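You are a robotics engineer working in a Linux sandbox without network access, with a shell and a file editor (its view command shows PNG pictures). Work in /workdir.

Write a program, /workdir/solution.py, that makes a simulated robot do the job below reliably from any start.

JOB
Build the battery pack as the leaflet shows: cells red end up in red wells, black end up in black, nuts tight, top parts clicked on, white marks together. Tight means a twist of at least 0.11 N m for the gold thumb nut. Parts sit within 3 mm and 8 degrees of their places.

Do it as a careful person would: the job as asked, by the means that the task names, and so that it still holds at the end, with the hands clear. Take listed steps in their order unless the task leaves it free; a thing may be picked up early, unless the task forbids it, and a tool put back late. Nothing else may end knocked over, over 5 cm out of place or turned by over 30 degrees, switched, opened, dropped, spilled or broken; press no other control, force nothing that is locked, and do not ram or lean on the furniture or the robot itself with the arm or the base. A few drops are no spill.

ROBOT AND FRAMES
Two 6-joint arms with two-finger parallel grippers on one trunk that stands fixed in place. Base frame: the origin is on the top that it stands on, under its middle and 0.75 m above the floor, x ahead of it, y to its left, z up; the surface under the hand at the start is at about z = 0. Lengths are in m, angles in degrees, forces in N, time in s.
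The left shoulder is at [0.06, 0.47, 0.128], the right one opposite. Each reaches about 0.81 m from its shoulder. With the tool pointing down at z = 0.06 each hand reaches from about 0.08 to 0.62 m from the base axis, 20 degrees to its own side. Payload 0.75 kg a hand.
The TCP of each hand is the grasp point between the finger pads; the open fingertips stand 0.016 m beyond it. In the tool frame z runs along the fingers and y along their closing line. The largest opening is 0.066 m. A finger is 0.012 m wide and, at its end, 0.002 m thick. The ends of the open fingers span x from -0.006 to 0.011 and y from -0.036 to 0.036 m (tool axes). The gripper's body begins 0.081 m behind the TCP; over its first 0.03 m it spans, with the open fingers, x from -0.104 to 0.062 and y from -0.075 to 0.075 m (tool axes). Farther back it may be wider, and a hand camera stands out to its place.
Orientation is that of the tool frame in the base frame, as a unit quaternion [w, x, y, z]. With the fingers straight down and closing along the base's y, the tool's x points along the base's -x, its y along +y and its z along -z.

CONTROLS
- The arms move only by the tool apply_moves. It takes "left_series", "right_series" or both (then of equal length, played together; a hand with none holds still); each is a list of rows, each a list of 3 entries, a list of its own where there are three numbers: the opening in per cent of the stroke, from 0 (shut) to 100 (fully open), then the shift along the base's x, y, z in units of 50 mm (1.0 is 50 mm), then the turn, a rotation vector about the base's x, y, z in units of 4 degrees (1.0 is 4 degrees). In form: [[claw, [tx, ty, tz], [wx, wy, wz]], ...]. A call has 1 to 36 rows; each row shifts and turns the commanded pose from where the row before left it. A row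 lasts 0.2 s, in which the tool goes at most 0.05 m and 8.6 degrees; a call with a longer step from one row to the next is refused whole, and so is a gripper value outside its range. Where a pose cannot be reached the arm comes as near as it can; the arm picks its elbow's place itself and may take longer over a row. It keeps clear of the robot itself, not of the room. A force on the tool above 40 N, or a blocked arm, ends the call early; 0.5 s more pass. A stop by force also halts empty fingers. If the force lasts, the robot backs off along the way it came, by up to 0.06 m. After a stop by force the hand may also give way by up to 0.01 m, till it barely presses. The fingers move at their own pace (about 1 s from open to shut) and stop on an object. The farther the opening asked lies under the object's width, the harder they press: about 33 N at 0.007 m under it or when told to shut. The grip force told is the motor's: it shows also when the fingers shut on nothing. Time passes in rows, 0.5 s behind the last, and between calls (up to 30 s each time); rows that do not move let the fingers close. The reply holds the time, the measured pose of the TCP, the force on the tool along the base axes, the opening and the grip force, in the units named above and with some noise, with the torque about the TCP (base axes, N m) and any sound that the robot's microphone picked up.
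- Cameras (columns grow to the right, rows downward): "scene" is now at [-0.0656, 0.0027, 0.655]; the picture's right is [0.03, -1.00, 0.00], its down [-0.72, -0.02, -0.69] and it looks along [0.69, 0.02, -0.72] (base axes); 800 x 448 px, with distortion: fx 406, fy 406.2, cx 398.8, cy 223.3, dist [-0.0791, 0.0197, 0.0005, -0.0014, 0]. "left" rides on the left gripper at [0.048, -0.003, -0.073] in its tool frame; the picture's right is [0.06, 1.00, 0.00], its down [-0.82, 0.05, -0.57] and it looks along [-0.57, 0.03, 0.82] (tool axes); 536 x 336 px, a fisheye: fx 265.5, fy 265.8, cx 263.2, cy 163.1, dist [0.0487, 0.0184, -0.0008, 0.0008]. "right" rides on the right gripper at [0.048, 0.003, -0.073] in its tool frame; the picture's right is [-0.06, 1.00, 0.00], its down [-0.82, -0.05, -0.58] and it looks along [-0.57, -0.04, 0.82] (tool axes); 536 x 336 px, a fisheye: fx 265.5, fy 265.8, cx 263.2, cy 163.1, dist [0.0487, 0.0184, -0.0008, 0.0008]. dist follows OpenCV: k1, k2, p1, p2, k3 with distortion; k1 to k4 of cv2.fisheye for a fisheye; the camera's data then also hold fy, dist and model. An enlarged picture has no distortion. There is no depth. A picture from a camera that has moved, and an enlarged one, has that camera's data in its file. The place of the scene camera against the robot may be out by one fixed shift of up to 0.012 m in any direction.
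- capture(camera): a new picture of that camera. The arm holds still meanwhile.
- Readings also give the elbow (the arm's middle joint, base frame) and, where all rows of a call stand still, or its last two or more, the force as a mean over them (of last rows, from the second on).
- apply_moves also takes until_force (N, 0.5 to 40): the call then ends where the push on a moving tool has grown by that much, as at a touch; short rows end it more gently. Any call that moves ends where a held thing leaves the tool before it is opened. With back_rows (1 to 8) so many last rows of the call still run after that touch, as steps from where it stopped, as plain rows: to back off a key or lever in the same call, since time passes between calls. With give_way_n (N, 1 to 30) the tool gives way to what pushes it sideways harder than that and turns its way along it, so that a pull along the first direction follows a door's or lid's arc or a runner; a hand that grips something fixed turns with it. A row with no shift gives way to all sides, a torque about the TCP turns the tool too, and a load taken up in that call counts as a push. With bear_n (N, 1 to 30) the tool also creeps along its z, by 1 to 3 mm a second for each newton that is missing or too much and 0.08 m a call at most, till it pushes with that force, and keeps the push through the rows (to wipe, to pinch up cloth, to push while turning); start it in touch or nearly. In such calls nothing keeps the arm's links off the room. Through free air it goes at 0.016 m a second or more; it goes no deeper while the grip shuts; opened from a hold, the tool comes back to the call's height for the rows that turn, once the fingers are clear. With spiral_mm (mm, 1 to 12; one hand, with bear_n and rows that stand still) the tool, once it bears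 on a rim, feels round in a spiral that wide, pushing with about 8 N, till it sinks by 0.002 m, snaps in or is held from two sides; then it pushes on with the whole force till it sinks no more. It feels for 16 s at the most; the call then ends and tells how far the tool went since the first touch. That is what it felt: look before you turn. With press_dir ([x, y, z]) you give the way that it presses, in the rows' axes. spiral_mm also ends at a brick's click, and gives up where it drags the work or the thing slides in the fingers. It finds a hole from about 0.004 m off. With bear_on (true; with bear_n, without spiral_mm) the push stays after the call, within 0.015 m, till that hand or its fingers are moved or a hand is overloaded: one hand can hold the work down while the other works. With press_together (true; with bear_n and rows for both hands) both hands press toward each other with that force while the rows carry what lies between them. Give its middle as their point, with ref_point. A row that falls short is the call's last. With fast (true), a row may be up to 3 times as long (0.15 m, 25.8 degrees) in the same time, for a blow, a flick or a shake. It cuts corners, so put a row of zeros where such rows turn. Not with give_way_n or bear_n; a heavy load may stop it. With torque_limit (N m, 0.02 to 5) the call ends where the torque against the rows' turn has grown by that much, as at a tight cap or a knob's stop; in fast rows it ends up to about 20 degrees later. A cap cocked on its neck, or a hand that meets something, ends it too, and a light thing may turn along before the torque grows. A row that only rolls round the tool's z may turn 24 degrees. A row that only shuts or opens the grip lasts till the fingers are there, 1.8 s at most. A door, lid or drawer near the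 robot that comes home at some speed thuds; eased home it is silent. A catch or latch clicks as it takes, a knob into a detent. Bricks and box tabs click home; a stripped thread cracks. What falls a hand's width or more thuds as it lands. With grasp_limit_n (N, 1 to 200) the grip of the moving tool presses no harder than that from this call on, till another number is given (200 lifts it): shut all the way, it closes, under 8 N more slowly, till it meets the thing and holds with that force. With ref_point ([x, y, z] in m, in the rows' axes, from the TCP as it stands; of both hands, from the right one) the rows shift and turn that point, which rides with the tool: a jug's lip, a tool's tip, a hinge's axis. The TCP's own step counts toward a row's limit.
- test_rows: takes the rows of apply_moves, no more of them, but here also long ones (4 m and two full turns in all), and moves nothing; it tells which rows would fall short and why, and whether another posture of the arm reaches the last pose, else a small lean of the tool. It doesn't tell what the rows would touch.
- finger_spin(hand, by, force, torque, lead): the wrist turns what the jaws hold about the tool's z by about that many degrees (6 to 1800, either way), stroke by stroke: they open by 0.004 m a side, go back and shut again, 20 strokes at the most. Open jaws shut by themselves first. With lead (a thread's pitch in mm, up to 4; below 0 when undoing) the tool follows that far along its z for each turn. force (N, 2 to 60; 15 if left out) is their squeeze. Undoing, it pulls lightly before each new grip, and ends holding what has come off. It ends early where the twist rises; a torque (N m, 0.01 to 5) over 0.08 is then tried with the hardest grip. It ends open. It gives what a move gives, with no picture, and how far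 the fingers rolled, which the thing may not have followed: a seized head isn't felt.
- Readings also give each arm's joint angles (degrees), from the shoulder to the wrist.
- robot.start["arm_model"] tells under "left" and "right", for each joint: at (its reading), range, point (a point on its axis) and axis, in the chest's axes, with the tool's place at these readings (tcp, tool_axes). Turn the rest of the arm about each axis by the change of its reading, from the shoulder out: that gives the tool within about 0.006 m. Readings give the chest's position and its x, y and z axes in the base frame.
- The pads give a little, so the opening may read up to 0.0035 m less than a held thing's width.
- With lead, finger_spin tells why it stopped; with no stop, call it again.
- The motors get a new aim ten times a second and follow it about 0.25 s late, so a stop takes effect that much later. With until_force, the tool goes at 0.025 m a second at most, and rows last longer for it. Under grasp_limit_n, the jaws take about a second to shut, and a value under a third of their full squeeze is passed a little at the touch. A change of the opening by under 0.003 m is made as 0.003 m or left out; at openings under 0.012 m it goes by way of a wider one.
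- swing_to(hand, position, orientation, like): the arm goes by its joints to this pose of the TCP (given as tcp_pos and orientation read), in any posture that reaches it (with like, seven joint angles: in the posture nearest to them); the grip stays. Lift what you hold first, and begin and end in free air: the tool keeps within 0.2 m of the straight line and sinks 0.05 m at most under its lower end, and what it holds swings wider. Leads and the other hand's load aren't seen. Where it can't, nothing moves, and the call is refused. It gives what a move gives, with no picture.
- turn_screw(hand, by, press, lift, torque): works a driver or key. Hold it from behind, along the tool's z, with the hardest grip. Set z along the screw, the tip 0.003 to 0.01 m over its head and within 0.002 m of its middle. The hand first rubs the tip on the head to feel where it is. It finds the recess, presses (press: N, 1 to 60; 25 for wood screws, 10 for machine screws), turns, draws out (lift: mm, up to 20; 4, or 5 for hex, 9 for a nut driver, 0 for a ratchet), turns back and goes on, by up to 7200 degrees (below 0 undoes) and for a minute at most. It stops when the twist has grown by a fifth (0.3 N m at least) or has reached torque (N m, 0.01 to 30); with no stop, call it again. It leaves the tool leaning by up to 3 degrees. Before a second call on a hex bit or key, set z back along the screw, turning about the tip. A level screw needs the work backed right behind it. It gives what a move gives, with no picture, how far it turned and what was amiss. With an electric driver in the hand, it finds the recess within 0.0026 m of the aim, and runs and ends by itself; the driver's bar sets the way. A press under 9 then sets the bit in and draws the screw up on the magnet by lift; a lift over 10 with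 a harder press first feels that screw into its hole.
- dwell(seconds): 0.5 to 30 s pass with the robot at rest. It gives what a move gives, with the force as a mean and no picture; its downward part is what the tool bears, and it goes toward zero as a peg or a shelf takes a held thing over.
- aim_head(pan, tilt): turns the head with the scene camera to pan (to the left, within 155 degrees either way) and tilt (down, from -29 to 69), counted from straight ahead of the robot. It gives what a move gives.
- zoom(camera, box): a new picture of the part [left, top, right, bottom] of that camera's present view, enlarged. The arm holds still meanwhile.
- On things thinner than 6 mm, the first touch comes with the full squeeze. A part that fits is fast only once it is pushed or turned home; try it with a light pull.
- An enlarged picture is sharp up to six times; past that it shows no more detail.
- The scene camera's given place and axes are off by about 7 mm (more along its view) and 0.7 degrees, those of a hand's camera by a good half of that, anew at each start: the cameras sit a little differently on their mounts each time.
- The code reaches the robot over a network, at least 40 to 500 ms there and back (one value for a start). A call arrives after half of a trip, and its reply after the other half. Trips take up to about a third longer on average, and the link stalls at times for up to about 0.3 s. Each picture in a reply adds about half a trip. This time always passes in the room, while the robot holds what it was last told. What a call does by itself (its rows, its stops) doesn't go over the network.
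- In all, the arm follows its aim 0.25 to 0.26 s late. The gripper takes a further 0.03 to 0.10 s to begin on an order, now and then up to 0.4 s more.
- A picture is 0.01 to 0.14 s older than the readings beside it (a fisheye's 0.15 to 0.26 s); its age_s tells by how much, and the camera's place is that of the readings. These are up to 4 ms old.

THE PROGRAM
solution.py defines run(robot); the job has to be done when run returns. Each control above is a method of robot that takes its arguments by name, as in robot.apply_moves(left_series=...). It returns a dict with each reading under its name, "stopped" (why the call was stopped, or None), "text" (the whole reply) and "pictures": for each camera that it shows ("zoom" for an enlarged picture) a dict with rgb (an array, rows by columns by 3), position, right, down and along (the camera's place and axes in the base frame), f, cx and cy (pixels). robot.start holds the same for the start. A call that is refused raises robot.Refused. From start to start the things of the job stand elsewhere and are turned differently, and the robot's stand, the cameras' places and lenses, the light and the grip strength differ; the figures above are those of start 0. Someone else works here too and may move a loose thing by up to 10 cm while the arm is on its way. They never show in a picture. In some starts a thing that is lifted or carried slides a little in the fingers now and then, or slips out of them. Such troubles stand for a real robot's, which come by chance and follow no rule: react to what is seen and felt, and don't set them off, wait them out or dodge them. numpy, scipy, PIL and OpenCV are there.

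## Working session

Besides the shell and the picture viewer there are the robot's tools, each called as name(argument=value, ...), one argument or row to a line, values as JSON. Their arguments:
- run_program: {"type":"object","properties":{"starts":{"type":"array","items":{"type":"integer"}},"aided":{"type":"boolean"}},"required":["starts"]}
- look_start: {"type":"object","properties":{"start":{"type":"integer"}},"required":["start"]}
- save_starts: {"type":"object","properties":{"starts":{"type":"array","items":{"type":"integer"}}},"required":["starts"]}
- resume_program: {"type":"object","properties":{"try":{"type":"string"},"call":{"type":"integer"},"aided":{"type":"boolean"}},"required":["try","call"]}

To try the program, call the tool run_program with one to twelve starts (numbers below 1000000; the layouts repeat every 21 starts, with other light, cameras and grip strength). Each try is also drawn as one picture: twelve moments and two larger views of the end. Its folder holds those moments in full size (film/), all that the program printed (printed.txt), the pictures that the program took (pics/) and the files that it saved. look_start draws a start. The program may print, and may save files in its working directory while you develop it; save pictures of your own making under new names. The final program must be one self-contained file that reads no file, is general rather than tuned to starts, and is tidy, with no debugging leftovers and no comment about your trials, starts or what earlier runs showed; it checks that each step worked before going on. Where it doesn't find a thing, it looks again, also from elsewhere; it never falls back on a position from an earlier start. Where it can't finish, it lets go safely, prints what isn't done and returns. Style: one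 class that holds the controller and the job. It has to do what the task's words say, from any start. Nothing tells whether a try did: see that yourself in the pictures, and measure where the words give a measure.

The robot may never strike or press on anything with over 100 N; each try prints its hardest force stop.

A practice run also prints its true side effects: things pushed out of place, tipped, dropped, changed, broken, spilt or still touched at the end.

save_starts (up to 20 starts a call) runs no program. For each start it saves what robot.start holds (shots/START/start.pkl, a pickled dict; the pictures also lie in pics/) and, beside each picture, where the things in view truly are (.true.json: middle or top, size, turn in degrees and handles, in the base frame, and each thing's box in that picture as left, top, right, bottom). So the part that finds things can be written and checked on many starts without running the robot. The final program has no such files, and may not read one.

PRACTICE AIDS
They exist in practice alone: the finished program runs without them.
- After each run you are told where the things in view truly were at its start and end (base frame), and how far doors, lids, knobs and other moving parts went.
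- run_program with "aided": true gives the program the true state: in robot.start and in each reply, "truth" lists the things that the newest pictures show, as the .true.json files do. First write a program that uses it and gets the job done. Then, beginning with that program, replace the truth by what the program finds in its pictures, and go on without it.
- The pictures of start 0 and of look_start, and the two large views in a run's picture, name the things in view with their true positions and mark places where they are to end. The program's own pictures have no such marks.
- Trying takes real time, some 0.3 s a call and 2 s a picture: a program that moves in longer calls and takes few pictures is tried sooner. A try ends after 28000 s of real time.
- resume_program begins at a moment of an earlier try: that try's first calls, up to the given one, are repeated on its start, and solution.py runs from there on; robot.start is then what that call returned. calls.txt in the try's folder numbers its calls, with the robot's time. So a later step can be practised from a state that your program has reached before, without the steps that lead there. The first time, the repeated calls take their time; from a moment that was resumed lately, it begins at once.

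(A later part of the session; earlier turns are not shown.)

```bash
cd /workdir && cat src/25_parts.py src/30_vision.py
```

```text
# ---------------------------------------------------------------- the kit

WELLS = [(x, y, RED if (x > 0) == (y == 0) else BLACK) for x in (16.5, -16.5) for y in (38, 0, -38)]
POSTS = (78, -78)
TRAY_FLOOR, WELL_FLOOR, SPACER_SEAT, LINK_SEAT, COVER_SEAT, STUD_TOP = 5, 12, 56, 71, 93, 107
CELL_LENGTH, COVER_FACE = 65, 6
NUT_OPENING, SWING_STEP = 36, 7.5
FIRM_FEEL, LIGHT_FEEL = (3, 4, 5, 5, 5, 5, 5, 5, 5), (3, 2.5, 2.5, 2.5, 2.5, 2.5, 2.5, 4, 5)
STUD_AT, SOCKET_AT, FRAME_AT = (12, 40), (-12, 16), (0, -27)

HOLDER = solid(*[tube(colour, x, y, (WELL_FLOOR, 26), 13.45, 9.6) for x, y, colour in WELLS],
               *[tube(WHITE, x, y, (WELL_FLOOR - 0.2, WELL_FLOOR + 0.1), 6) for x, y, _ in WELLS],
               *[tube(BLACK, 0, y, (WELL_FLOOR, SPACER_SEAT), 8.3) for y in POSTS],
               *[tube(BLACK, 0, y, (SPACER_SEAT, COVER_SEAT), 5) for y in POSTS],
               *[tube(STEEL, 0, y, (COVER_SEAT, STUD_TOP), 2.4) for y in POSTS],
               box(YELLOW, 34.3, 75.2, (WELL_FLOOR, 20), 7.6, 9), box(WHITE, 38, 0, (WELL_FLOOR, 12.2), 4.6, 35))
HOLDER_PLATE = solid(box(GREY, 0, 0, (0, WELL_FLOOR), 45, 95))
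FITTINGS = [*frame(GREY, 0, 0, (0, 4.4), 140, 420, 3.8),
            *[tube(GREY, x, y, (0, 14), 12.9, 10.5) for x in (25, 85) for y in (-170, -225, -280)],
            *[box(GREY, -75, -250 + y, (0, 11.5), 34.7, 3.7) for y in (-55, 55)],
            *[box(GREY, -80, 250 + y, (0, 11.5), 32.5, 3.7) for y in (-55, 55)],
            box(GREY, 0, 250, (0, 8.4), 5.5, 17)]
TRAY, TRAY_FITTINGS = solid(box(GREY, 0, 0, (-TRAY_FLOOR, 0), 140, 420), *FITTINGS), solid(*FITTINGS)
BENCH = solid(box(MAT, -150, 0, (-TRAY_FLOOR - 30, -TRAY_FLOOR), 340, 700))

LEAFLET_FOOT = solid(box(STEEL, 0, 0, (0, 2), 96, 210))
LEAFLET_SHEET = solid(hull(WHITE, [(x + dx, y, z + 0.6 * dx) for x, z in ((96, 4), (-54, 265)) for dx in (0, -3)
                                   for y in (-210, 210)]))
LEAFLET_RIBS = solid(hull(ANY, [(x, y, z) for x, z in ((90, 2), (-85, 2), (-25, 200)) for y in (-128, 128)]))

UPRIGHT, INVERTED, ON_SIDE, ON_EDGE = np.eye(3), turn(180 * X), turn(90 * Y), turn(90 * X)
SPINS = np.arange(0, 360, 15)
LEANS = np.arange(-175, 181, 5)


def grasp(T, width, cost=0.0, skew=0):
    """A hand's pose in the frame of a part; the span is what the jaws meet, which is wider where they come askew."""
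    span = (width + 10 * abs(np.sin(np.radians(skew)))) / np.cos(np.radians(skew))
    return Record(T=T, width=width, cost=cost, skew=skew, span=span)


def grasps(point, width, azimuths, cost=0.0, leans=LEANS, deeper=0.0, higher=0.0):
    """Grasps with the fingertips' middle at a point of the part, for each azimuth and lean of the tool.

    A leaning tool goes so much deeper and higher, which keeps the fingertips' corners well placed.
    """
    found = []
    for azimuth, lean in itertools.product(azimuths, leans):
        slant = np.sin(np.radians(lean))
        ahead = deeper * slant * turn(azimuth * Z) @ X + higher * abs(slant) * Z
        found.append(grasp(pose(point + ahead, tool(azimuth, lean)) @ pose(-TIP), width, cost))
    return found


def kind(name, shape, colours, spins, rests, holds, gates, push):
    """A kind of part.

    colours mark it in a picture, spins are the turns that leave it alike and rests its ways to lie;
    gates are the heights over its seat at which it meets something, and push is the force that seats it.
    """
    shape.least, shape.ample, shape.probes = 3, 25, thinned(shape.points, 6)
    return Record(name=name, shape=shape, colours=colours, spins=hinge(2, np.array(spins)), rests=rests,
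                  grasps=holds, gates=gates, push=push)


FROM_ABOVE, FROM_BELOW = LEANS[np.abs(LEANS) <= 90], LEANS[np.abs(LEANS) >= 90]
ALONG_X, ALONG_Y = (0, 180), (90, 270)

CELL = kind('cell', solid(tube(STEEL, 0, 0, (-0.1, 0), 7.6), tube(BLACK, 0, 0, (0, 11.3), 9), tube(TEAL, 0, 0, (11.3, 52.7), 9),
                          tube(RED, 0, 0, (52.7, CELL_LENGTH), 9), tube(STEEL, 0, 0, (CELL_LENGTH, 65.2), 4.2)),
            [TEAL], SPINS, [UPRIGHT, INVERTED, ON_SIDE],
            [hold for depth, cost in ((15, 0), (10, 1)) for z, leans in ((65 - depth, FROM_ABOVE), (depth, FROM_BELOW))
             for hold in grasps(z * Z, 18, [0], cost, leans, 2.5)], [14], 10)
SPACER = kind('spacer frame', solid(*[tube(WHITE, x, y, (0, 10), 12.85, 9.6) for x, y, _ in WELLS],
                                    *[tube(WHITE, 0, y, (0, 10), 10.5, 5.6) for y in POSTS],
                                    box(WHITE, 0, 0, (0, 10), 4, 70),
                                    *[box(WHITE, x, y, (3, 10), 2.6, 8) for x in (-16.5, 16.5) for y in (-19, 19)]),
              [WHITE], (0, 180), [UPRIGHT],
              [hold for y in (0, 38, -38) for hold in grasps(np.array([0, y, 3]), 58.7, ALONG_Y, abs(y) / 20, FROM_ABOVE, 2)] +
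              grasps(np.array([0, -78, 3]), 21, range(30, 151, 15), 4, FROM_ABOVE, 2) +
              grasps(np.array([0, -78, 3]), 21, range(210, 331, 15), 4, FROM_ABOVE, 2), [36, 21], 6)
LINK = kind('link', solid(*[tube(ORANGE, x, 0, (0, 10), 12.45) for x in (-16.5, 16.5)],
                          box(ORANGE, 0, 0, (7, 10), 16.5, 9), box(ORANGE, 0, 0, (10, 22), 16, 5.9)),
            [ORANGE], (0, 180), [UPRIGHT, INVERTED, ON_EDGE],
            grasps(np.array([0, 0, 15]), 12, [0], 0, FROM_ABOVE) +
            grasps(np.array([0, 0, 15.5]), 32, [90], 0.5, FROM_ABOVE, 1) +
            grasps(np.array([0, 0, 5]), 58, [90], 2, LEANS), [7], 8)
COVER = kind('cover', solid(box(BLUE, 0, 0, (1.8, COVER_FACE), 27.8, 91.9),
                            *[tube(BLACK, 0, y, (5.9, 6.05), 3.3) for y in POSTS],
                            tube(YELLOW, *STUD_AT, (6, 15.3), 5.4), box(GREEN, *SOCKET_AT, (6, 14), 5.4, 17.1),
                            *frame(BLACK, *FRAME_AT, (6, 11.3), 12.8, 20.8, 2.4),
                            box(WHITE, 17.1, FRAME_AT[1], (6, 6.2), 2.2, 6)),
             [BLUE], (0,), [UPRIGHT, INVERTED],
             [hold for y, aside in ((0, 0), (30, 2), (-30, 2), (55, 5), (-55, 5)) for z, shallow in ((0, 0), (2.8, 2))
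              for hold in grasps(np.array([0, y, z]), 56, ALONG_Y, aside + shallow, FROM_ABOVE, 0, 5)], [14], 5)
NUT = kind('nut', solid(tube(GOLD, 0, 0, (0, 5), 6.3), tube(GOLD, 0, 0, (5, 14), 11),
                        tube(BLACK, 0, 0, (-0.05, 14.05), 2.7)),
           [GOLD], SPINS, [UPRIGHT, turn(45 * Y), INVERTED, ON_SIDE], grasps(np.array([0, 0, 8]), 22, [0], 0, LEANS, 2), [8.5], 3)
CAP = kind('cap', solid(tube(YELLOW, 0, 0, (0, 15.5), 8.8)),
           [GOLD], SPINS, [UPRIGHT, ON_SIDE], grasps(np.array([0, 0, 8]), 17.6, [0], 0, LEANS, 2), [9.5], 28)
FUSE = kind('fuse', solid(box(GREEN, 0, 0, (9.8, 28), 3.8, 14), box(GREEN, 0, 0, (28, 31), 4.9, 14.8),
                          *[box(WHITE, 0, y, (0, 9.8), 0.4, 4.1) for y in (-8.5, 8.5)]),
            [GREEN], (0, 180), [turn(86 * Y), UPRIGHT],
            [hold for z in (19, 23) for hold in grasps(np.array([0, 0, z]), 28, [0], z / 4 - 4.25, LEANS)] +
            grasps(np.array([0, 0, 18]), 8, [90], 0, FROM_ABOVE), [10], 28)
MODULE = kind('module', solid(box(BLACK, 0, 0, (0, 10.2), 9.9, 18.1), box(RED, 0, 0, (10.2, 12), 12.55, 20.05),
                              *[box(BLACK, -3, y, (12, 12.4), 5.3, 4.1) for y in (-12, 0, 12)],
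                              box(WHITE, 9.9, 0, (12, 12.2), 2.1, 7)),
              [RED], (0,), [UPRIGHT, INVERTED],
              grasps(np.array([0, 0, 9.5]), 25, ALONG_Y, 0, LEANS) +
              grasps(np.array([0, 0, 9.5]), 40, ALONG_X, 0.3, LEANS), [5.3], 28)
BASE = kind('holder', HOLDER, [RED], (0,), [UPRIGHT], [], [], 0)
KIT = [(COVER, 1), (CELL, 6), (SPACER, 1), (LINK, 3), (FUSE, 1), (MODULE, 1), (NUT, 2), (CAP, 1)]


def target_place(name, kind, at, R=UPRIGHT, on=None):
    """A place of the pack, in the frame of the holder or of the part that it lies on."""
    return Record(name=name, kind=kind, T=pose(at, R), on=on)


PLACES = ([target_place('a cell in a red well', CELL, [x, y, WELL_FLOOR]) for x, y, colour in WELLS if colour == RED]
          + [target_place('a cell in a black well', CELL, [x, y, WELL_FLOOR + CELL_LENGTH], INVERTED)
             for x, y, colour in WELLS if colour == BLACK]
          + [target_place('the spacer frame', SPACER, [0, 0, SPACER_SEAT])]
          + [target_place('a link', LINK, [0, y, LINK_SEAT]) for y in (-38, 0, 38)]
          + [target_place('the cover', COVER, [0, 0, COVER_SEAT])]
          + [target_place('a thumb nut', NUT, [0, y, COVER_SEAT + COVER_FACE]) for y in POSTS]
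          + [target_place('the balance module', MODULE, [*FRAME_AT, COVER_FACE], on=COVER),
             target_place('the fuse', FUSE, [*SOCKET_AT, COVER_FACE], on=COVER),
             target_place('the dust cap', CAP, [*STUD_AT, COVER_FACE], on=COVER)])
# ---------------------------------------------------------------- vision

SWELL = 0.4


def camera_pose(picture):
    u, _, vt = np.linalg.svd(np.column_stack([picture['right'], picture['down'], picture['along']]))
    return pose(1000 * np.array(picture['position']), u @ vt)


def zoom_box(picture, points):
    """The part of a camera's distorted picture that holds these points of its frame."""
    k, size = picture['dist'], np.array(picture['rgb'].shape[1::-1])
    out, ahead = norm(points[:, :2], axis=1, keepdims=True) + 1e-9, points[:, 2:]
    r = np.minimum(np.arctan2(out, ahead), 1) if len(k) == 4 else np.minimum(out / np.maximum(ahead, 1), 1.5)
    pixels = [picture['cx'], picture['cy']] + picture['f'] * r * (1 + k[0] * r ** 2 + k[1] * r ** 4) * points[:, :2] / out
    low, high = np.clip([pixels.min(0), pixels.max(0)], 0, size)
    half = np.maximum((high - low) / 2, 40)
    centre = np.clip((low + high) / 2, half, size - half)
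    return [int(edge) for edge in np.r_[centre - half, centre + half]]


def make_view(picture, T, scene):
    """A pinhole picture of a scene from camera pose T, balanced so that the tray comes out mid grey."""
    rgb = picture['rgb'].astype(np.float32)
    view = Record(T=T, scene=scene, f=picture['f'], centre=np.array([picture['cx'], picture['cy']]),
                  size=np.array(rgb.shape[1::-1]), shares={})
    few = rgb[::4, ::4].reshape(-1, 3)
    value = few.max(1)
    grey = few[(value - few.min(1) < 0.17 * value) & (value > 62) & (value < 215)]
    if len(grey) > 0.03 * len(few):
        rgb *= 128 / np.median(grey, axis=0)
    view.rgb = cv2.GaussianBlur(rgb, (0, 0), 0.7)
    return view


def project(view, points):
    p = place(inverse(view.T), points)
    return view.centre + view.f * p[..., :2] / np.maximum(p[..., 2:], 1)


def sight(view, pixels):
    """The unit rays through pixels."""
    p = (np.asarray(pixels, float) - view.centre) / view.f
    return unit(np.concatenate([p, np.ones_like(p[..., :1])], -1)) @ view.T[:3, :3].T


def at_height(view, pixels, z):
    rays = sight(view, pixels)
    return view.T[:3, 3] + rays * (z - view.T[2, 3]) / np.minimum(rays[..., 2:], -1e-3)


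def in_frame(view, pixels, margin=3):
    return ((pixels > margin) & (pixels < view.size - 1 - margin)).all(-1)


def pixels_per_mm(view, point):
    return view.f / max((point - view.T[:3, 3]) @ view.T[:3, 2], 20)


def among(thing, things):
    return any(thing is other for other in things)


def colour_shares(rgb):
    """How well each pixel of a float image fits each colour class, from 0 to 1, along a new last axis."""
    hue, saturation, value = cv2.split(cv2.cvtColor(rgb, cv2.COLOR_RGB2HSV))
    lit = ramp(saturation * value, 8, 22)

    def vivid(centre, width, least):
        return ramp(np.abs(wrap(hue - centre)), width + 7, width) * ramp(saturation, least - 0.12, least + 0.05) * lit

    plain = 1 - ramp(saturation, 0.2, 0.38) * lit
    green = np.maximum(vivid(130, 14, 0.52), vivid(133, 10, 0.3) * ramp(saturation * value, 36, 50))
    shares = [vivid(357, 11, 0.33), vivid(24, 8, 0.38), vivid(54, 17, 0.36), vivid(49, 9, 0.42), green,
              vivid(187, 12, 0.45), vivid(226, 14, 0.35), plain * ramp(value, 85, 165), plain * ramp(value, 115, 70),
              plain * ramp(value, 20, 45) * ramp(value, 225, 180), plain,
              vivid(150, 18, 0.18), np.ones_like(hue)]
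    return np.stack(shares, -1)


def coarse_shares(view, cell):
    """The colour shares of the view in square cells of so many pixels, with a stricter white."""
    if cell not in view.shares:
        width, height = view.size // cell
        small = cv2.resize(view.rgb[:height * cell, :width * cell], (width, height), interpolation=cv2.INTER_AREA)
        shares = colour_shares(small).astype(np.float32)
        shares[..., WHITE] *= ramp(small.max(2), 145, 180)
        view.shares[cell] = shares
    return view.shares[cell]


def visible_edges(view, thing):
    """The body's edge points that the view should show, with what it should show to either side of them."""
    eye = view.T[:3, 3]
    local, tangents = outline(thing.shape, place(inverse(thing.T), eye))
    points = place(thing.T, local)
    pixels = project(view, points)
    index = np.flatnonzero(in_frame(view, pixels, 6) & ((points - eye) @ view.T[:3, 2] > 25))
    distance = norm(points[index] - eye, axis=1)
    index = index[cast(view.scene, eye, unit(points[index] - eye))[0] > distance - 0.5]
    along = unit(project(view, points[index] + 0.1 * tangents[index] @ thing.T[:3, :3].T) - pixels[index])
    across = along[:, ::-1] * [1, -1]
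    slot = np.c_[pixels[index] // 5, np.abs(along[:, 0]) > 0.7]
    single = np.unique(slot, axis=0, return_index=True)[1]
    index, across = index[single], across[single]
    _, colours, normals, _ = cast(view.scene, eye, sight(view, np.vstack([pixels[index] + s * across for s in (-2, 2)])))
    colours, normals = colours.reshape(2, -1), normals.reshape(2, -1, 3)
    shade = BRIGHTNESS[colours] * (0.5 + 0.5 * np.maximum(normals[..., 2], 0))
    alike = (normals[0] * normals[1]).sum(1) > 0.7
    creased = ~alike & (np.abs(shade[0] - shade[1]) > 0.15 * shade.max(0)) & ~np.isin(colours[0], (BLACK, GOLD))
    keep = (colours[0] != colours[1]) | creased
    plain = np.isin(colours, (BLACK, GREY, WHITE)).all(0) | (colours[0] == colours[1])
    contrast = np.log(shade[1] / shade[0])
    rise = np.where(plain & (np.abs(contrast) > 0.3), np.sign(contrast), 0)
    return Record(local=local[index[keep]], across=across[keep], colours=colours[:, keep], rise=rise[keep])


def edge_scores(view, pixels, edges, reach):
    """How much the picture looks like each expected edge, at each whole step across it within reach."""
    steps = np.arange(-reach - 4, reach + 5)
    along = edges.across[:, ::-1] * [1, -1]
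    grid = pixels[:, None] + steps[:, None] * edges.across[:, None]
    profile = sum(cv2.remap(view.rgb, (grid + s * along[:, None]).astype(np.float32), None, cv2.INTER_LINEAR,
                            borderMode=cv2.BORDER_REPLICATE) for s in (-1.3, 0, 1.3)) / 3
    change = (profile[:, 2:] - profile[:, :-2]) / 2
    slope = norm(change, axis=2)
    shares = colour_shares(profile)
    shares[..., [GOLD, MAT]] = np.maximum(shares[..., [GOLD, MAT]], 0.6)  # gold mirrors, and cameras bleach the mat
    rows = np.arange(len(pixels))
    before, after = shares[rows, 1:-7, edges.colours[0]], shares[rows, 7:-1, edges.colours[1]]
    swapped = shares[rows, 1:-7, edges.colours[1]] * shares[rows, 7:-1, edges.colours[0]]
    differ = ((edges.colours[0] != edges.colours[1]) & (edges.rise == 0))[:, None]
    inner = slope[:, 3:-3]
    score = inner / (inner + 6) * ramp(inner, 1.2, 2.5) * (0.12 + 0.88 * before) * (0.12 + 0.88 * after)
    score *= np.where(differ, 1 - 0.7 * swapped, 1) * (change[:, 3:-3].sum(2) * edges.rise[:, None] >= 0)
    return score, slope[:, 2:-2]


def find_edges(view, thing, reach):
    """The body's visible edge points, with where the picture shows each of them and how surely."""
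    edges = visible_edges(view, thing)
    edges.pixels, edges.sure, edges.reach = project(view, place(thing.T, edges.local)), np.zeros(0), reach
    if len(edges.local):
        score, slope = edge_scores(view, edges.pixels, edges, reach)
        steps = np.arange(-reach, reach + 1)
        score = score * (slope[:, 1:-1] >= np.maximum(slope[:, :-2], slope[:, 2:]))
        best = (score * np.exp(-0.4 * (steps / reach) ** 2)).argmax(1)
        rows = np.arange(len(best))
        a, b, c = (slope[rows, best + k] for k in range(3))
        offset = steps[best] + np.clip(0.5 * (a - c) / np.minimum(a - 2 * b + c, -1e-6), -0.5, 0.5)
        edges.pixels += offset[:, None] * edges.across
        edges.sure = np.where(score[rows, best] > 0.06, score[rows, best], 0)
    return edges


def edge_errors(view, thing, edges):
    return ((edges.pixels - project(view, place(thing.T, edges.local))) * edges.across).sum(1)


def agreement(views, *things):
    """The share of the bodies' expected edges that the views show, and the number of those expected."""
    hits = []
    for view, thing in itertools.product(views, things):
        edges = find_edges(view, thing, 3)
        slack = np.clip(0.45 * pixels_per_mm(view, middle(thing)), 1.4, 2.5)
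        hits += list((edges.sure > 0.12) & (np.abs(edge_errors(view, thing, edges)) < slack))
    return sum(hits) / (len(hits) + 2), len(hits)


def darkness(view, thing, shifts):
    """How much darker the picture is just inside a black body's outline than outside, for each shift of the view."""
    edges = visible_edges(view, thing)
    outward = np.where(edges.colours[0] == BLACK, 4, -4)[:, None] * edges.across
    pixels = project(view, place(thing.T, edges.local) - shifts[:, None])
    shade = np.log(cv2.GaussianBlur(view.rgb.max(2), (0, 0), 1.5) + 8)
    inside, outside = (cv2.remap(shade, (pixels + side * outward).astype(np.float32), None, cv2.INTER_LINEAR,
                                 borderMode=cv2.BORDER_REPLICATE) for side in (-1, 1))
    return np.clip(outside - inside, -0.3, 1).sum(1)


def freedom(members, pivot, shift, twist):
    """One unknown motion of bodies or views, with its expected shift and twist about a pivot."""
    spread = np.r_[np.ones(3) * shift, np.ones(3) * twist]
    return Record(members=members, pivot=np.array(pivot, float), step=np.zeros(6), prior=np.diag(spread ** 2))


def adjust(matches, freedoms, strictness):
    """One robust least-squares step of the freedoms toward matched edge points."""
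    H = block_diag(*[inverse(f.prior) for f in freedoms])
    g = -H @ np.concatenate([f.step for f in freedoms])
    for view, thing, edges in matches:
        points, error = place(thing.T, edges.local), edge_errors(view, thing, edges)
        seen = place(inverse(view.T), points)
        pull = np.c_[edges.across, -(edges.across * seen[:, :2]).sum(1) / seen[:, 2]]
        pull = (pull * view.f / seen[:, 2:]) @ view.T[:3, :3].T
        J = np.zeros((len(points), len(g)))
        for k, f in enumerate(freedoms):
            sign = among(thing, f.members) - among(view, f.members)
            if sign:
                J[:, 6 * k:6 * k + 6] = sign * np.c_[pull, np.radians(np.cross(points - f.pivot, pull))]
        tolerance = edges.reach / strictness
        weight = edges.sure / (1 + (error / tolerance) ** 2) ** 2
        weight *= 60 / (60 + weight.sum()) * 3 / max(tolerance, 1) ** 2
        # Rounded and mirroring edges make a body seem a little too large or too small, which must not pass for range.
        swell = ((edges.pixels - project(view, middle(thing))) * edges.across).sum(1) * SWELL / thing.shape.radius
        weighted = J.T * weight - np.outer(J.T @ (weight * swell), weight * swell) / (1 + weight @ swell ** 2)
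        H += weighted @ J
        g += weighted @ error
    covariance = inverse(H)
    for k, (f, step) in enumerate(zip(freedoms, (covariance @ g).reshape(-1, 6))):
        motion = shifted(about(f.pivot, step[3:]), step[:3])
        for member in f.members:
            member.T = motion @ member.T
        f.step, f.pivot = f.step + step, f.pivot + step[:3]
        f.doubt = covariance[6 * k:6 * k + 6, 6 * k:6 * k + 6]


def fit(pairs, freedoms, reach):
    """Moves the freedoms till the edges of each (view, body) pair lie on those of the picture, within reach."""
    for share in (1, 0.7, 0.4, 0.2, 0):
        matches = [(view, thing, find_edges(view, thing, int(np.clip(
            share * reach * pixels_per_mm(view, middle(thing)), 3, 24)))) for view, thing in pairs]
        for strictness in (1.7, 2.5, 3.3):
            adjust(matches, freedoms, strictness)


def best_shift(view, bodies, reach):
    """The shift in pixels, within reach, that lays the bodies' colours best over the picture, and how well."""
    pixels = project(view, np.vstack([place(b.T, b.shape.points) for b in bodies]))
    low, high = np.maximum(pixels.min(0) - 12, 0), np.minimum(pixels.max(0) + 12, view.size - 1)
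    if (high - low < 12).any():
        return np.zeros(2), 0.0
    cell = int(np.clip(np.sqrt(np.prod(high - low)) / 45, 2, 6))
    shares = coarse_shares(view, cell)
    low, high = (low // cell).astype(int), np.minimum(high // cell, np.array(shares.shape[1::-1]) - 1).astype(int)
    grid = np.stack(np.meshgrid(*map(np.arange, low, high + 1)), -1)
    _, colour, _, which = cast(view.scene, view.T[:3, 3], sight(view, (grid.reshape(-1, 2) + 0.5) * cell - 0.5))
    colour, which = colour.reshape(grid.shape[:2]), which.reshape(grid.shape[:2])
    own = np.isin(which, [i for i, b in enumerate(view.scene) if among(b, bodies)])
    span = int(reach // cell) + 1
    total, area = np.zeros((2 * span + 1,) * 2, np.float32), 0
    for paint in range(GREY):
        mask = (own & (colour == paint)).astype(np.float32)
        if mask.sum() > 3:
            rim = cv2.dilate(mask, np.ones((7, 7))) * (colour != paint) * (own | (colour != BLACK))
            worth = (0.4 if paint in (BLACK, WHITE) else 1) / np.sqrt(mask.sum())
            window = np.pad(shares[..., paint], span)[low[1]:high[1] + 2 * span + 1, low[0]:high[0] + 2 * span + 1]
            kernel = mask - rim * min(1, 0.8 * mask.sum() / (rim.sum() + 1))
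            total += worth * cv2.matchTemplate(window, kernel.astype(np.float32), cv2.TM_CCORR)
            area += worth * mask.sum()
    if not area:
        return np.zeros(2), 0.0
    offsets = np.stack(np.meshgrid(*[np.arange(-span, span + 1)] * 2), -1) * cell
    total = total / area * (1 - 0.1 * (offsets ** 2).sum(-1) / reach ** 2)
    best = np.unravel_index(total.argmax(), total.shape)
    return offsets[best].astype(float), float(total[best])


def rough_fit(groups, freedoms, reach):
    """Moves the freedoms till the colours of each (view, bodies) group lie over those of the picture."""
    matches = []
    for view, bodies in groups:
        edges = visible_edges(view, bodies[0])
        if len(edges.local) > 10:
            point = edges.local.mean(0)
            shift, score = best_shift(view, bodies, reach * pixels_per_mm(view, place(bodies[0].T, point)))
            if score > 0.25:
                pixel = project(view, place(bodies[0].T, point)) + shift
                matches.append((view, bodies[0], Record(local=np.array([point, point]), across=np.eye(2), reach=30,
                                                        pixels=np.array([pixel, pixel]), sure=np.full(2, 600.0))))
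    for _ in range(2):
        adjust(matches, freedoms, 1)


def rate(views, part):
    """Scores how well a part fits the views; if it fits badly and is free to move, it may fit better some way off."""
    part.score = agreement(views, part)[0]
    if part.score < 0.5 and not part.fast:
        T, free = part.T, freedom([part], middle(part), 15, 8)
        rough_fit([(view, [part]) for view in views], [free], 20)
        fit([(view, part) for view in views], [free], 6)
        score = agreement(views, part)[0]
        part.T, part.score = (part.T, score) if score > part.score + 0.1 else (T, part.score)
```

```bash
cd /workdir && cat src/35_search.py; sed -n 1,230p src/40_class.py
```

```text
# ---------------------------------------------------------------- finding things

def unexplained(view):
    """A copy of the view in which the parts of its scene are painted over."""
    cell = 2
    vivid = coarse_shares(view, cell)[..., :BLACK].max(2) > 0.2
    rows, columns = np.nonzero(vivid)
    colours = cast(view.scene, view.T[:3, 3], sight(view, (np.c_[columns, rows] + 0.5) * cell - 0.5))[1]
    known = np.zeros(vivid.shape, np.uint8)
    known[rows, columns] = colours < BLACK
    known = cv2.resize(cv2.dilate(known, np.ones((3, 3))), tuple(view.size), interpolation=cv2.INTER_NEAREST)
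    return Record(**{**vars(view), 'shares': {}, 'rgb': np.where(known[..., None], np.float32(128), view.rgb)})


def blobs(view, colour):
    """The middles of the patches of a colour at the height of the tray, with their areas, largest first."""
    cell = 2
    mask = cv2.morphologyEx((coarse_shares(view, cell)[..., colour] > 0.5).astype(np.uint8), cv2.MORPH_OPEN,
                            np.ones((2, 2)))
    count, labels = cv2.connectedComponents(cv2.dilate(mask, np.ones((3, 3))))
    found = []
    for k in range(1, count):
        pixels = (np.argwhere((labels == k) & (mask > 0))[:, ::-1] + 0.5) * cell - 0.5
        point = at_height(view, pixels.mean(0), 15)
        found.append(Record(pixel=pixels.mean(0), point=point,
                            area=len(pixels) * (cell / pixels_per_mm(view, point)) ** 2))
    return sorted(found, key=lambda blob: -blob.area)


def laid(view, kind, R, pixel, floor):
    """The pose of a part, turned by R, that rests on the floor with its middle at a pixel."""
    centre = R @ kind.shape.middle
    rise = centre[2] - (kind.shape.points @ R[2]).min()
    point = at_height(view, pixel, floor(at_height(view, pixel, TRAY_FLOOR + rise)) + rise)
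    return pose(point - centre, R)


def recognise(view, blob, kinds, floor):
    """The part of one of these kinds that best explains a blob; its score is the share of its edges that show."""
    scene, tried = view.scene, []
    scale = pixels_per_mm(view, blob.point)
    for kind in kinds:
        size = kind.shape.radius
        for R in kind.rests:
            if any(part.kind is kind and part.score > 0.55 for part in tried):
                break
            guesses = []
            for yaw in range(0, 360 // len(kind.spins) if abs(R[2, 2]) > 0.9 else 360, 15):
                part = body(kind.shape, laid(view, kind, turn(yaw * Z) @ R, blob.pixel, floor), kind=kind)
                view.scene = scene + [part]
                shift, part.overlap = best_shift(view, [part], 0.8 * size * scale)
                part.T = laid(view, kind, part.T[:3, :3], blob.pixel + shift, floor)
                guesses.append(part)
            for part in sorted(guesses, key=lambda guess: -guess.overlap)[:2 if len(kind.spins) > 1 else 4]:
                view.scene = scene + [part]
                tilt = max(size / 18, 2.5)
                fit([(view, part)], [freedom([part], middle(part), [10, 10, size / 12], [tilt, tilt, 10])],
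                    0.14 * size)
                share, count = agreement([view], part)
                part.score = share * min(1, best_shift(view, [part], 2)[1] + 0.3)
                part.worth = (part.score - 0.3) * np.sqrt(count) * (1 if R is kind.rests[0] else 0.75)
                tried.append(part)
    view.scene = scene
    return max(tried, key=lambda part: part.worth)


def level(part):
    """Takes a part that seems nearly level to be level."""
    for R in part.kind.rests:
        up = part.T[:3, :3] @ R[2]
        if angle(up, Z) < 2.2:
            part.T = about(middle(part), turn_onto(up, Z)) @ part.T


def leaflet_pose(view):
    """Where the leaflet's foot best fits a patch without mat that has mat behind it and to its sides."""
    step, half = 3, LEAFLET_FOOT.high[:2]
    grid = np.stack(np.meshgrid(np.arange(-100, 520, step), np.arange(-600, 600, step), [0], indexing='ij'), -1)[:, :, 0]
    red, green, _ = cv2.split(cv2.remap(cv2.blur(view.rgb, (3, 3)), project(view, grid).astype(np.float32), None,
                                        cv2.INTER_LINEAR))
    greenness = (green - red) / (green + red + 20)
    mat = ramp(greenness / np.percentile(greenness[green > 0], 80), 0.2, 0.5).astype(np.float32)
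    patch = np.stack(np.meshgrid(np.arange(-180, 181, step), np.arange(-270, 271, step), indexing='ij'), -1)
    found = []
    for yaw in range(-20, 21, 2):
        local = patch @ turn(yaw * Z)[:2, :2]
        outside = (np.abs(local) - half).max(2)
        inside, border = (band & (local[..., 0] < 20) for band in (outside < 0, np.abs(outside - 8) < 8))
        fits = cv2.matchTemplate(mat, (border / border.sum() - inside / inside.sum()).astype(np.float32),
                                 cv2.TM_CCORR)
        i, j = np.unravel_index(fits.argmax(), fits.shape)
        found.append(Record(score=fits[i, j], T=pose(grid[i, j] - np.r_[patch[0, 0], 0], turn(yaw * Z))))
    return max(found, key=lambda guess: guess.score)
# ---------------------------------------------------------------- the controller and the job

class PackBuilder:
    """Drives the arms and cameras, keeps a model of the bench, and builds the pack.

    A step that does not work out raises RuntimeError; the job then looks at the bench anew and tries again.
    """

    def __init__(self, robot):
        self.robot = robot
        self.lenses = dict(robot.start['pictures'])
        self.fixtures, self.parts = [], []
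        self.eye = self.holder = self.tray = self.plate = None
        self.clicks = 0
        self.arms = [self.new_arm('left', 1), self.new_arm('right', -1)]

    # ------------------------------------------------------------ readings

    def new_arm(self, name, side):
        arm = Record(name=name, side=side, shoulder=np.array([60, 470 * side, 128]), T=None, way=np.zeros(6),
                     rest=pose([330, 620 * side, 260], tool(30 * side, 0)), claw=100, held=None, width=0, shunned=[],
                     errors=0 * ERROR_SPREAD, doubt=np.diag(ERROR_SPREAD ** 2), calibrated=False)
        self.read_arm(arm, self.robot.start)
        arm.given_mount = arm.mount = inverse(tool_pose(arm.shoulder, arm.read)) @ camera_pose(self.lenses[name])
        self.trust(arm)
        return arm

    def call(self, control, **arguments):
        reply = getattr(self.robot, control)(**arguments)
        self.clicks += any(sound in reply['text'] for sound in ('click', 'snap'))
        for arm in self.arms:
            if arm.name + '_tcp_pos' in reply:
                self.read_arm(arm, reply)
        return reply

    def read_arm(self, arm, reply):
        arm.opening, arm.moment = 1000 * reply[arm.name + '_opening'], np.array(reply[arm.name + '_moment'])
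        R = Rotation.from_quat(np.roll(reply[arm.name + '_orientation'], -1)).as_matrix()
        self.follow(arm, pose(1000 * np.array(reply[arm.name + '_tcp_pos']), R))

    def follow(self, arm, reading):
        """Takes in a reading of the hand's pose; what was known to hold only near the last one fades."""
        arm.read = joint_angles(arm.shoulder, reading)
        if arm.T is not None:
            fade = np.ones(len(arm.errors))
            fade[-6:] = np.exp(-apart(arm.T, true_pose(arm, arm.read)) @ [1, 3] / 200)
            arm.errors, arm.doubt = fade * arm.errors, np.outer(fade, fade) * arm.doubt
            arm.doubt += np.diag((1 - fade ** 2) * ERROR_SPREAD ** 2)
        self.picture_arm(arm)

    def picture_arm(self, arm):
        arm.base, arm.T = arm.shoulder + arm.errors[6:9], true_pose(arm, arm.read)
        arm.bodies = arm_bodies(arm.base, arm.T, arm.opening)
        if arm.held:
            arm.held.T = arm.T @ arm.grip

    def other(self, arm):
        return self.arms[arm is self.arms[0]]

    # ------------------------------------------------------------ moving

    def trust(self, arm):
        """Takes a free arm to be at rest where its command, its sag and its friction put it."""
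        arm.aim = arm.read
        arm.command = tool_pose(arm.shoulder, arm.read + sag(arm.read) + FRICTION * arm.way)

    def play(self, arm, path, rest=1, push=None, **limits):
        """Plays a path of joint readings and returns why it was cut short, if it was.

        Each joint is led by its sag and its friction, and by what it takes to bear down with the forces of a push.
        """
        rows = []
        for k, read in enumerate(path):
            arm.way = np.where(np.abs(read - arm.aim) > 0.003, np.sign(read - arm.aim), arm.way)
            lead = sag(read) + FRICTION * arm.way
            if push:
                lever = np.degrees(jacobian(arm.base, read + arm.errors[:6], push.point)[2])
                lead = lead - push.forces[k] * lever / STIFFNESS
            target = tool_pose(arm.shoulder, read + lead)
            twist = twist_between(arm.command, target)
            count = int(max(norm(twist[:3]) / 48, norm(twist[3:]) / 8.3)) + 1
            rows += [[arm.claw, list(twist[:3] / count / 50), list(twist[3:] / count / 4)]] * count
            arm.aim, arm.command = read, target
        rows += [[arm.claw, [0, 0, 0], [0, 0, 0]]] * rest
        for first in range(0, len(rows), 36):
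            reply = self.call('apply_moves', **{arm.name + '_series': rows[first:first + 36]}, **limits)
            if reply['stopped']:
                for one in self.arms:
                    one.aim, one.command = one.read, tool_pose(one.shoulder, one.read)
                return reply['stopped']
            if 'out of reach' in reply['text']:
                self.trust(arm)
                return 'a pose was out of reach'
        return None

    def drive(self, arm, path, rest=1, push=None):
        """Plays a path that has to run to its end."""
        if stopped := self.play(arm, path, rest, push):
            self.play(arm, [arm.aim], 2)
            self.trust(arm)
            raise RuntimeError(f'the {arm.name} arm was stopped ({stopped})')

    def set_jaws(self, arm, opening):
        arm.claw = float(np.clip(100 * opening / FULL_OPENING, 0, 100))
        self.drive(arm, [], rest=3)

    def glide(self, arm, T, pace=10):
        """Moves the hand on a straight line."""
        start = true_pose(arm, arm.aim)
        count = int(apart(start, T) @ [1, 3] / pace) + 1
        self.drive(arm, [reading_for(arm, between(start, T, (k + 1) / count)) for k in range(count)])

    def nudge(self, arm, T, point, slack, pace=6):
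        """Moves the hand a short way, sparing joints that would have to turn back against their friction.

        slack tells how much a miss of the point and of the hand's turn matters along each axis.
        """
        wanted = wrap(reading_for(arm, T) - arm.aim)
        J = jacobian(arm.base, arm.aim + arm.errors[:6], point) / np.array(slack)[:, None]
        choices = []
        for used in itertools.product((0, 1), repeat=6):
            A = J * used
            step = np.linalg.solve(A.T @ A + 1e-3 * np.eye(6), A.T @ J @ wanted)
            unsure = (step * arm.way < 0) * 0.7 * FRICTION + 0.03 * np.abs(step) + 0.01 * np.array(used)
            choices.append((norm(J @ (step - wanted)) ** 2 + norm(J * unsure) ** 2, step))
        step = min(choices, key=lambda choice: choice[0])[1]
        count = int(norm(jacobian(arm.base, arm.aim)[:3] @ step) / pace) + 1
        self.drive(arm, [arm.aim + step * (k + 1) / count for k in range(count)])

    def settle(self, arm, T, point, slack, tries=6):
        """Nudges a free hand till it is at a pose, within the slack."""
        local = place(inverse(T), point)
        for _ in range(tries):
            self.trust(arm)
            miss = np.r_[place(arm.T, local) - point, twist_between(T, arm.T)[3:]]
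            if norm(miss / slack) < 1.2:
                break
            self.nudge(arm, T, point, slack)
        self.trust(arm)

    def obstacles(self, arm=None, without=None):
        """All that an arm must not run into."""
        bodies = self.fixtures + [part for part in self.lying() if part is not without]
        return obstacle_set(bodies + (self.other(arm).bodies if arm else []))

    def travel(self, arm, T, opening=None):
        """Swings the arm by its joints to a pose, raised at the shoulder as far as the things on the way ask."""
        if opening is not None:
            arm.claw = float(np.clip(100 * opening / FULL_OPENING, 0, 100))
        start, goal, obstacles = arm.read, reading_for(arm, T), self.obstacles(arm)

        def rows_for(a, b):
            return max(np.abs(b - a).max() / 6, apart(true_pose(arm, a), true_pose(arm, b))[0] / 35) + 1e-3

        def cost_of(a, b, limit):
            cost = 0
            for share in np.linspace(1, 0, int(1.5 * rows_for(a, b)) + 1, endpoint=False):
                hand = true_pose(arm, a + share * (b - a))
                movers = arm_bodies(arm.base, hand, arm.opening) + ([body(arm.held.shape, hand @ arm.grip)] if arm.held else [])
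                gone, left = apart(hand, arm.T)[0], apart(hand, T)[0]
                cost += min(crowding(movers, obstacles, min(25, 0.4 * gone, 0.4 * left)), 100 if gone < 30 else BLOCKED)
                if cost > limit:
                    break
            return cost

        best, corners = BLOCKED, None
        for lifts in sorted(itertools.product((0, 4, 9, 16, 26, 40), repeat=2), key=sum):
            way = [start, start - lifts[0] * np.eye(6)[1], goal - lifts[1] * np.eye(6)[1], goal]
            cost = 0.15 * sum(map(rows_for, way, way[1:]))
            for a, b in ((way[1], way[2]), (way[0], way[1]), (way[2], way[3])):
                if cost < best and norm(b - a) > 0:
                    cost += cost_of(a, b, best - cost)
            if cost < best:
                best, corners = cost, way
        if corners is None:
            raise RuntimeError(f'no clear way for the {arm.name} arm')
        marks = np.cumsum([0] + list(map(rows_for, corners, corners[1:])))
        count = int(marks[-1]) + 4
        speeds = np.minimum(np.minimum(np.arange(1, count + 1) / 2, np.arange(count, 0, -1) / 4), 1)
        along = np.cumsum(speeds) / speeds.sum() * marks[-1]
        self.trust(arm)
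        self.drive(arm, np.array([np.interp(along, marks, joint) for joint in np.transpose(corners)]).T)
        self.trust(arm)

    def park(self, arm):
        if apart(arm.T, arm.rest)[0] > 60:
            self.travel(arm, arm.rest)

    # ------------------------------------------------------------ looking

    def scene(self):
        return self.fixtures + self.parts + self.arms[0].bodies + self.arms[1].bodies

    def head_view(self, points):
        picture = self.call('zoom', camera='scene', box=zoom_box(self.lenses['scene'], place(inverse(self.eye), points)))
        return make_view(picture['pictures']['zoom'], self.eye, self.scene())

    def hand_view(self, arm, points):
        box = zoom_box(self.lenses[arm.name], place(inverse(arm.T @ arm.mount), points))
        picture = self.call('zoom', camera=arm.name, box=box)['pictures']['zoom']
        self.follow(arm, camera_pose(picture) @ inverse(arm.given_mount))
        return make_view(picture, arm.T @ arm.mount, [thing for thing in self.scene() if not among(thing, arm.bodies[4:])])

    def both_views(self, arm, points):
        head, hand = self.head_view(points), self.hand_view(arm, points)
        head.scene = self.scene()
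        return head, hand

    def hand_freedom(self, arm, view):
        """The unknown motion of a hand with all that rides on it, as far as the arm's errors leave it open."""
        free = freedom([view] + arm.bodies + ([arm.held] if arm.held else []), arm.T[:3, 3], 1, 1)
        free.map = error_map(arm, arm.read)
        free.prior = free.map @ arm.doubt @ free.map.T + np.diag(np.repeat([0.15, 0.04], 3) ** 2)
        return free

    def lying(self):
        return [part for part in self.parts if not among(part, [arm.held for arm in self.arms])]

    def pack(self):
        return [self.holder, self.plate] + [part for part in self.lying() if part.place]

    def landmarks(self):
        """What shows best where the pack stands: the holder, and the cover once it is on."""
        return [self.holder] + [part for part in self.pack()[2:] if part.kind is COVER]

    def pack_freedom(self, shift):
        """The unknown slide of the holder on the tray, with all that is seated on it."""
        return freedom(self.pack(), self.holder.T[:3, 3], [shift, shift, 0.001], [0.001, 0.001, shift / 2])

    def learn(self, arm, free, view):
```

```bash
cd /workdir && sed -n 231,432p src/40_class.py
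```

```text
        """Updates the arm's errors from where its hand was seen; a great surprise shakes what was learnt before."""
        if free.step @ inverse(free.prior) @ free.step > 40:
            more = np.diag(ERROR_SPREAD ** 2) / 4
            arm.doubt, free.prior = arm.doubt + more, free.prior + free.map @ more @ free.map.T
        gain = arm.doubt @ free.map.T @ inverse(free.prior)
        seen = arm.bodies[4].T
        arm.errors = arm.errors + gain @ free.step
        arm.doubt = arm.doubt - gain @ (free.prior - free.doubt) @ gain.T
        arm.errors[-6:] += twist_between(true_pose(arm, arm.read), seen)
        arm.mount = inverse(seen) @ view.T
        if arm.held:
            arm.grip = inverse(seen) @ arm.held.T
        self.picture_arm(arm)

    def look(self, arm, part, shift, twist, reach=3, slide=0.7, also=()):
        """Measures a hand, a part and the pack from both sides, in pictures that also hold other poses of the part.

        shift and twist tell how far the part may be from where it is thought to be, and slide how far the pack.
        """
        tips = place(arm.T, around(TIP - 10 * Z, [12, arm.opening / 2 + 10, 15]))
        head, hand = views = self.both_views(arm, np.vstack([tips, *[surround(part, T) for T in (part.T, *also)]]))
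        free, marks = self.hand_freedom(arm, hand), [mark for mark in self.landmarks() if mark is not part]
        fit([*itertools.product(views, [part] + marks + arm.bodies[:2]), (hand, self.tray)],
            [free, freedom([hand], hand.T[:3, 3], 0.15, 0.05), freedom([part], middle(part), shift, twist),
             self.pack_freedom(slide), *[freedom([cover], middle(cover), 0.3, 0.15) for cover in marks[1:]]], reach)
        share, count = agreement(views, *marks)
        if count > 120 and share < 0.25:
            raise RuntimeError('the holder has moved')
        rate(views, part)
        self.learn(arm, free, hand)
        return views

    def floor(self, point):
        return TRAY_FLOOR * (np.abs(place(inverse(self.tray.T), point)[:2]) < TRAY.high[:2]).all()

    def find_fixtures(self, pan, tilt):
        """Finds the holder on its tray, which also tells how the head camera truly sits, and the leaflet."""
        self.call('aim_head', pan=pan, tilt=tilt)
        self.fixtures = []
        self.lenses['scene'] = self.call('capture', camera='scene')['pictures']['scene']
        self.eye = camera_pose(self.lenses['scene'])
        for y in (0, 200, -200):
            view = self.head_view(around([490, y, 20], [170, 250, 20]))
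            found = [recognise(view, blob, [BASE], lambda _: TRAY_FLOOR + WELL_FLOOR)
                     for blob in blobs(view, RED) if 300 < blob.point[0] < 700 and blob.area > 500]
            if any(holder.score > 0.5 for holder in found):
                break
        else:
            raise RuntimeError('the holder was not found')
        seen = max(found, key=lambda holder: holder.score).T
        T = pose([*seen[:2, 3], TRAY_FLOOR], turn(heading(seen[:, 0]) * Z))
        self.eye = shifted(self.eye, T[:3, 3] - seen[:3, 3])
        self.fixtures = [body(shape, T) for shape in (HOLDER, TRAY, HOLDER_PLATE, BENCH)]
        self.holder, self.tray, self.plate = self.fixtures[:3]
        close = self.head_view(place(T, around([0, 0, 50], [60, 110, 60])))
        views = self.tiles() + [close]
        frees = [freedom(views, self.eye[:3, 3], 7, 0.7), freedom(self.fixtures, T[:3, 3], [30, 30, 0.01], [0.001, 0.001, 3])]
        fit([(close, self.holder)], frees, 5)
        fit([(close, self.holder)] + [(view, self.tray) for view in views[:-1]], frees, 8)
        self.eye = close.T
        view = self.head_view(around([200, 0, 0], [170, 480, 0]))
        leaflet = [body(shape, leaflet_pose(view).T) for shape in (LEAFLET_FOOT, LEAFLET_SHEET, LEAFLET_RIBS)]
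        view.scene += leaflet
        fit([(view, thing) for thing in leaflet[:2]], [freedom(leaflet, middle(leaflet[0]), [10, 10, 0.01], [0.01, 0.01, 3])], 8)
        if agreement([view], leaflet[0])[0] < 0.4:
            raise RuntimeError('the leaflet was not found')
        self.fixtures += leaflet

    def tiles(self):
        return [self.head_view(place(self.tray.T, around([-10, y, 20], [190, 230, 20]))) for y in (0, -360, 360)]

    def missing(self):
        return [kind for kind, count in KIT if sum(part.kind is kind for part in self.parts) < count]

    def search(self, view, close_up):
        """Adds the missing parts that a view shows; close_up takes a view of some points by the same camera."""
        for colour in (BLUE, TEAL, WHITE, ORANGE, GREEN, RED, GOLD):
            tried = []
            while kinds := [kind for kind in self.missing() if colour in kind.colours]:
                rest = unexplained(view)
                fresh = [blob for blob in blobs(rest, colour) if blob.area > 120 and in_frame(view, blob.pixel, 40)
                         and self.on_bench(blob.point) and all(norm(blob.pixel - pixel) > 5 for pixel in tried)]
                if not fresh:
                    break
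                tried.append(fresh[0].pixel)
                size = max(kind.shape.radius for kind in kinds)
                close = unexplained(close_up(around(fresh[0].point, [1.2 * size, 1.2 * size, 20])))
                part = recognise(close, Record(point=fresh[0].point, pixel=project(close, fresh[0].point)), kinds, self.floor)
                if part.score > 0.36:
                    part.place, part.fast = None, False
                    self.parts.append(part)
                    view.scene = view.scene + [part]

    def on_bench(self, point):
        x, y, _ = place(inverse(self.tray.T), point)
        return -260 < x < 200 and abs(y) < 620

    def loose(self, kind=None):
        return [part for part in self.lying() if not part.place and among(kind, (None, part.kind))]

    def find_pack(self, view):
        """Follows the holder, which lies loose on the tray, and looks for it farther off if it was moved."""
        pack, marks = self.pack(), self.landmarks()
        before, found = [thing.T for thing in pack], []
        for yaw in (None, 0, 15, -15, 30, -30, 50, -50, 70, -70, 90, -90):
            for thing, T in zip(pack, before):
                thing.T = about(before[0][:3, 3], (yaw or 0) * Z) @ T
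            if yaw is not None:
                rough_fit([(view, pack)], [freedom(pack, self.holder.T[:3, 3], [100, 100, 0.001], 0.001)], 120)
                fit([(view, mark) for mark in marks], [self.pack_freedom(10)], 10)
            fit([(view, mark) for mark in marks], [self.pack_freedom(2)], 4)
            share, count = agreement([view], *marks)
            found.append((share + 0.15 * (yaw is None), [thing.T for thing in pack]))
            if share > 0.5 or (yaw is None and count < 60):
                break
        for thing, T in zip(pack, max(found, key=lambda one: one[0])[1]):
            thing.T = T

    def survey(self):
        """Forgets the loose parts that are no longer where they were, and looks for those that are missing."""
        views = self.tiles()
        self.find_pack(views[0])
        for part in self.loose():
            share, count = agreement(views, part)
            if count > 15 and share < 0.3:
                self.forget(part)
        for view in views:
            view.scene = self.scene()
            self.search(view, self.head_view)

    def hunt(self, kind):
        """Looks for a part with the arms out of the way, and then from above with the cameras of the hands."""
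        for arm in self.arms:
            self.park(arm)
        self.survey()
        for x, y in itertools.product((90, -110), (110, -110, 330, -330)):
            if self.loose(kind):
                break
            spot, arm = place(self.tray.T, [x, y, 0]), self.arms[y < 0]
            self.park(self.other(arm))
            poses = [pose(spot, tool(azimuth, lean)) @ pose(-290 * arm.mount[:3, 2] - arm.mount[:3, 3])
                     for azimuth in range(0, 360, 30) for lean in (-35, -25, -15, 0, 15)]
            if self.attempt(self.go_to_best, arm, poses, FULL_OPENING):
                self.search(self.hand_view(arm, around(spot, [130, 140, 0])), lambda points: self.hand_view(arm, points))

    def best_pose(self, arms, poses, opening):
        """The arm and the one of these hand poses that suit each other best."""
        obstacles, least, best = self.obstacles(), BLOCKED, None
        for arm in arms:
            for cost, T in zip(posture_cost(arm, np.array(poses)), poses):
                if cost < least and (cost := cost + crowding(arm_bodies(arm.base, T, opening), obstacles)) < least:
                    least, best = cost, (arm, T)
        if not best:
            raise RuntimeError('no hand can get there')
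        return best

    def go_to_best(self, arm, poses, opening):
        self.travel(*self.best_pose([arm], poses, 90), opening)

    def find_mount(self, arm):
        """Finds how a hand's camera truly sits, from the outlines of the fingers at two openings against the tray."""
        spots = [place(self.holder.T, [x, arm.side * y, z]) for x in (-90, -50) for y in (230, 300) for z in (125, 150)]
        self.go_to_best(arm, [pose(spot, tool(0, 0)) for spot in spots], 50)
        pairs = []
        for opening in (50, 16):
            self.set_jaws(arm, opening)
            view = self.hand_view(arm, place(arm.T, around(TIP - 15 * Z, [20, 45, 25])))
            pairs += [(view, tip) for tip in arm.bodies[:2]]
        views = [view for view, _ in pairs[::2]]
        shifts = np.array(list(itertools.product(range(-11, 12), range(-11, 12), range(-17, 18)))) @ view.T[:3, :3].T
        best = shifts[sum(darkness(view, tip, shifts) for view, tip in pairs).argmax()]
        for view in views:
            view.T = shifted(view.T, best)
        fit(pairs, [freedom(views, view.T[:3, 3], 1.5, 0.4)], 1.5)
        arm.mount = inverse(arm.T) @ view.T
        self.note('mount', arm, pairs)

    def calibrate(self, arm):
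        """Learns an arm's errors from views of the holder in several postures, in which the holder has to stay put."""
        arm.errors, arm.doubt, arm.mount = 0 * ERROR_SPREAD, np.diag(ERROR_SPREAD ** 2), arm.given_mount
        self.picture_arm(arm)
        self.find_mount(arm)
        stood, centre, sightings = self.holder.T, place(self.holder.T, [0, 0, 30]), 0
        azimuth = heading(centre - arm.base)
        for turned, lean, rolled, reach in ((0, 20, 0, 45), (25, 35, 35, 25), (-25, 25, -35, 15)):
            self.go_to_best(arm, [pose(centre + lift * Z, tool(azimuth + turned, lean + more) @ turn(rolled * Z))
                                  @ pose([-40, 0, -140]) for more in (0, 10, 20) for lift in (0, 30, 60, 90)], 30)
            head, hand = self.both_views(arm, np.vstack([place(arm.T, around(TIP - 15 * Z, [20, 35, 25])),
                                                         place(self.holder.T, around([0, 0, 50], [45, 95, 55]))]))
            free = self.hand_freedom(arm, hand)
            rough_fit([(hand, [self.holder]), (head, arm.bodies[:5])], [free], reach)
            marks = [(hand, self.holder), (hand, self.tray)]
            fit(marks + [(hand, part) for part in self.parts], [free], 10)
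            fit(marks, [free], 8)
            fit(marks + list(itertools.product((head, hand), arm.bodies[:2])), [free, freedom([hand], hand.T[:3, 3], 1, 0.2)], 3)
            if agreement([hand], self.holder)[0] > 0.4:
                self.learn(arm, free, hand)
                sightings += 1
            self.picture_arm(arm)
        self.park(arm)
        self.find_pack(self.head_view(place(stood, around([0, 0, 50], [150, 200, 50]))))
        arm.calibrated = sightings > 1 and apart(stood, self.holder.T)[0] < 4
```

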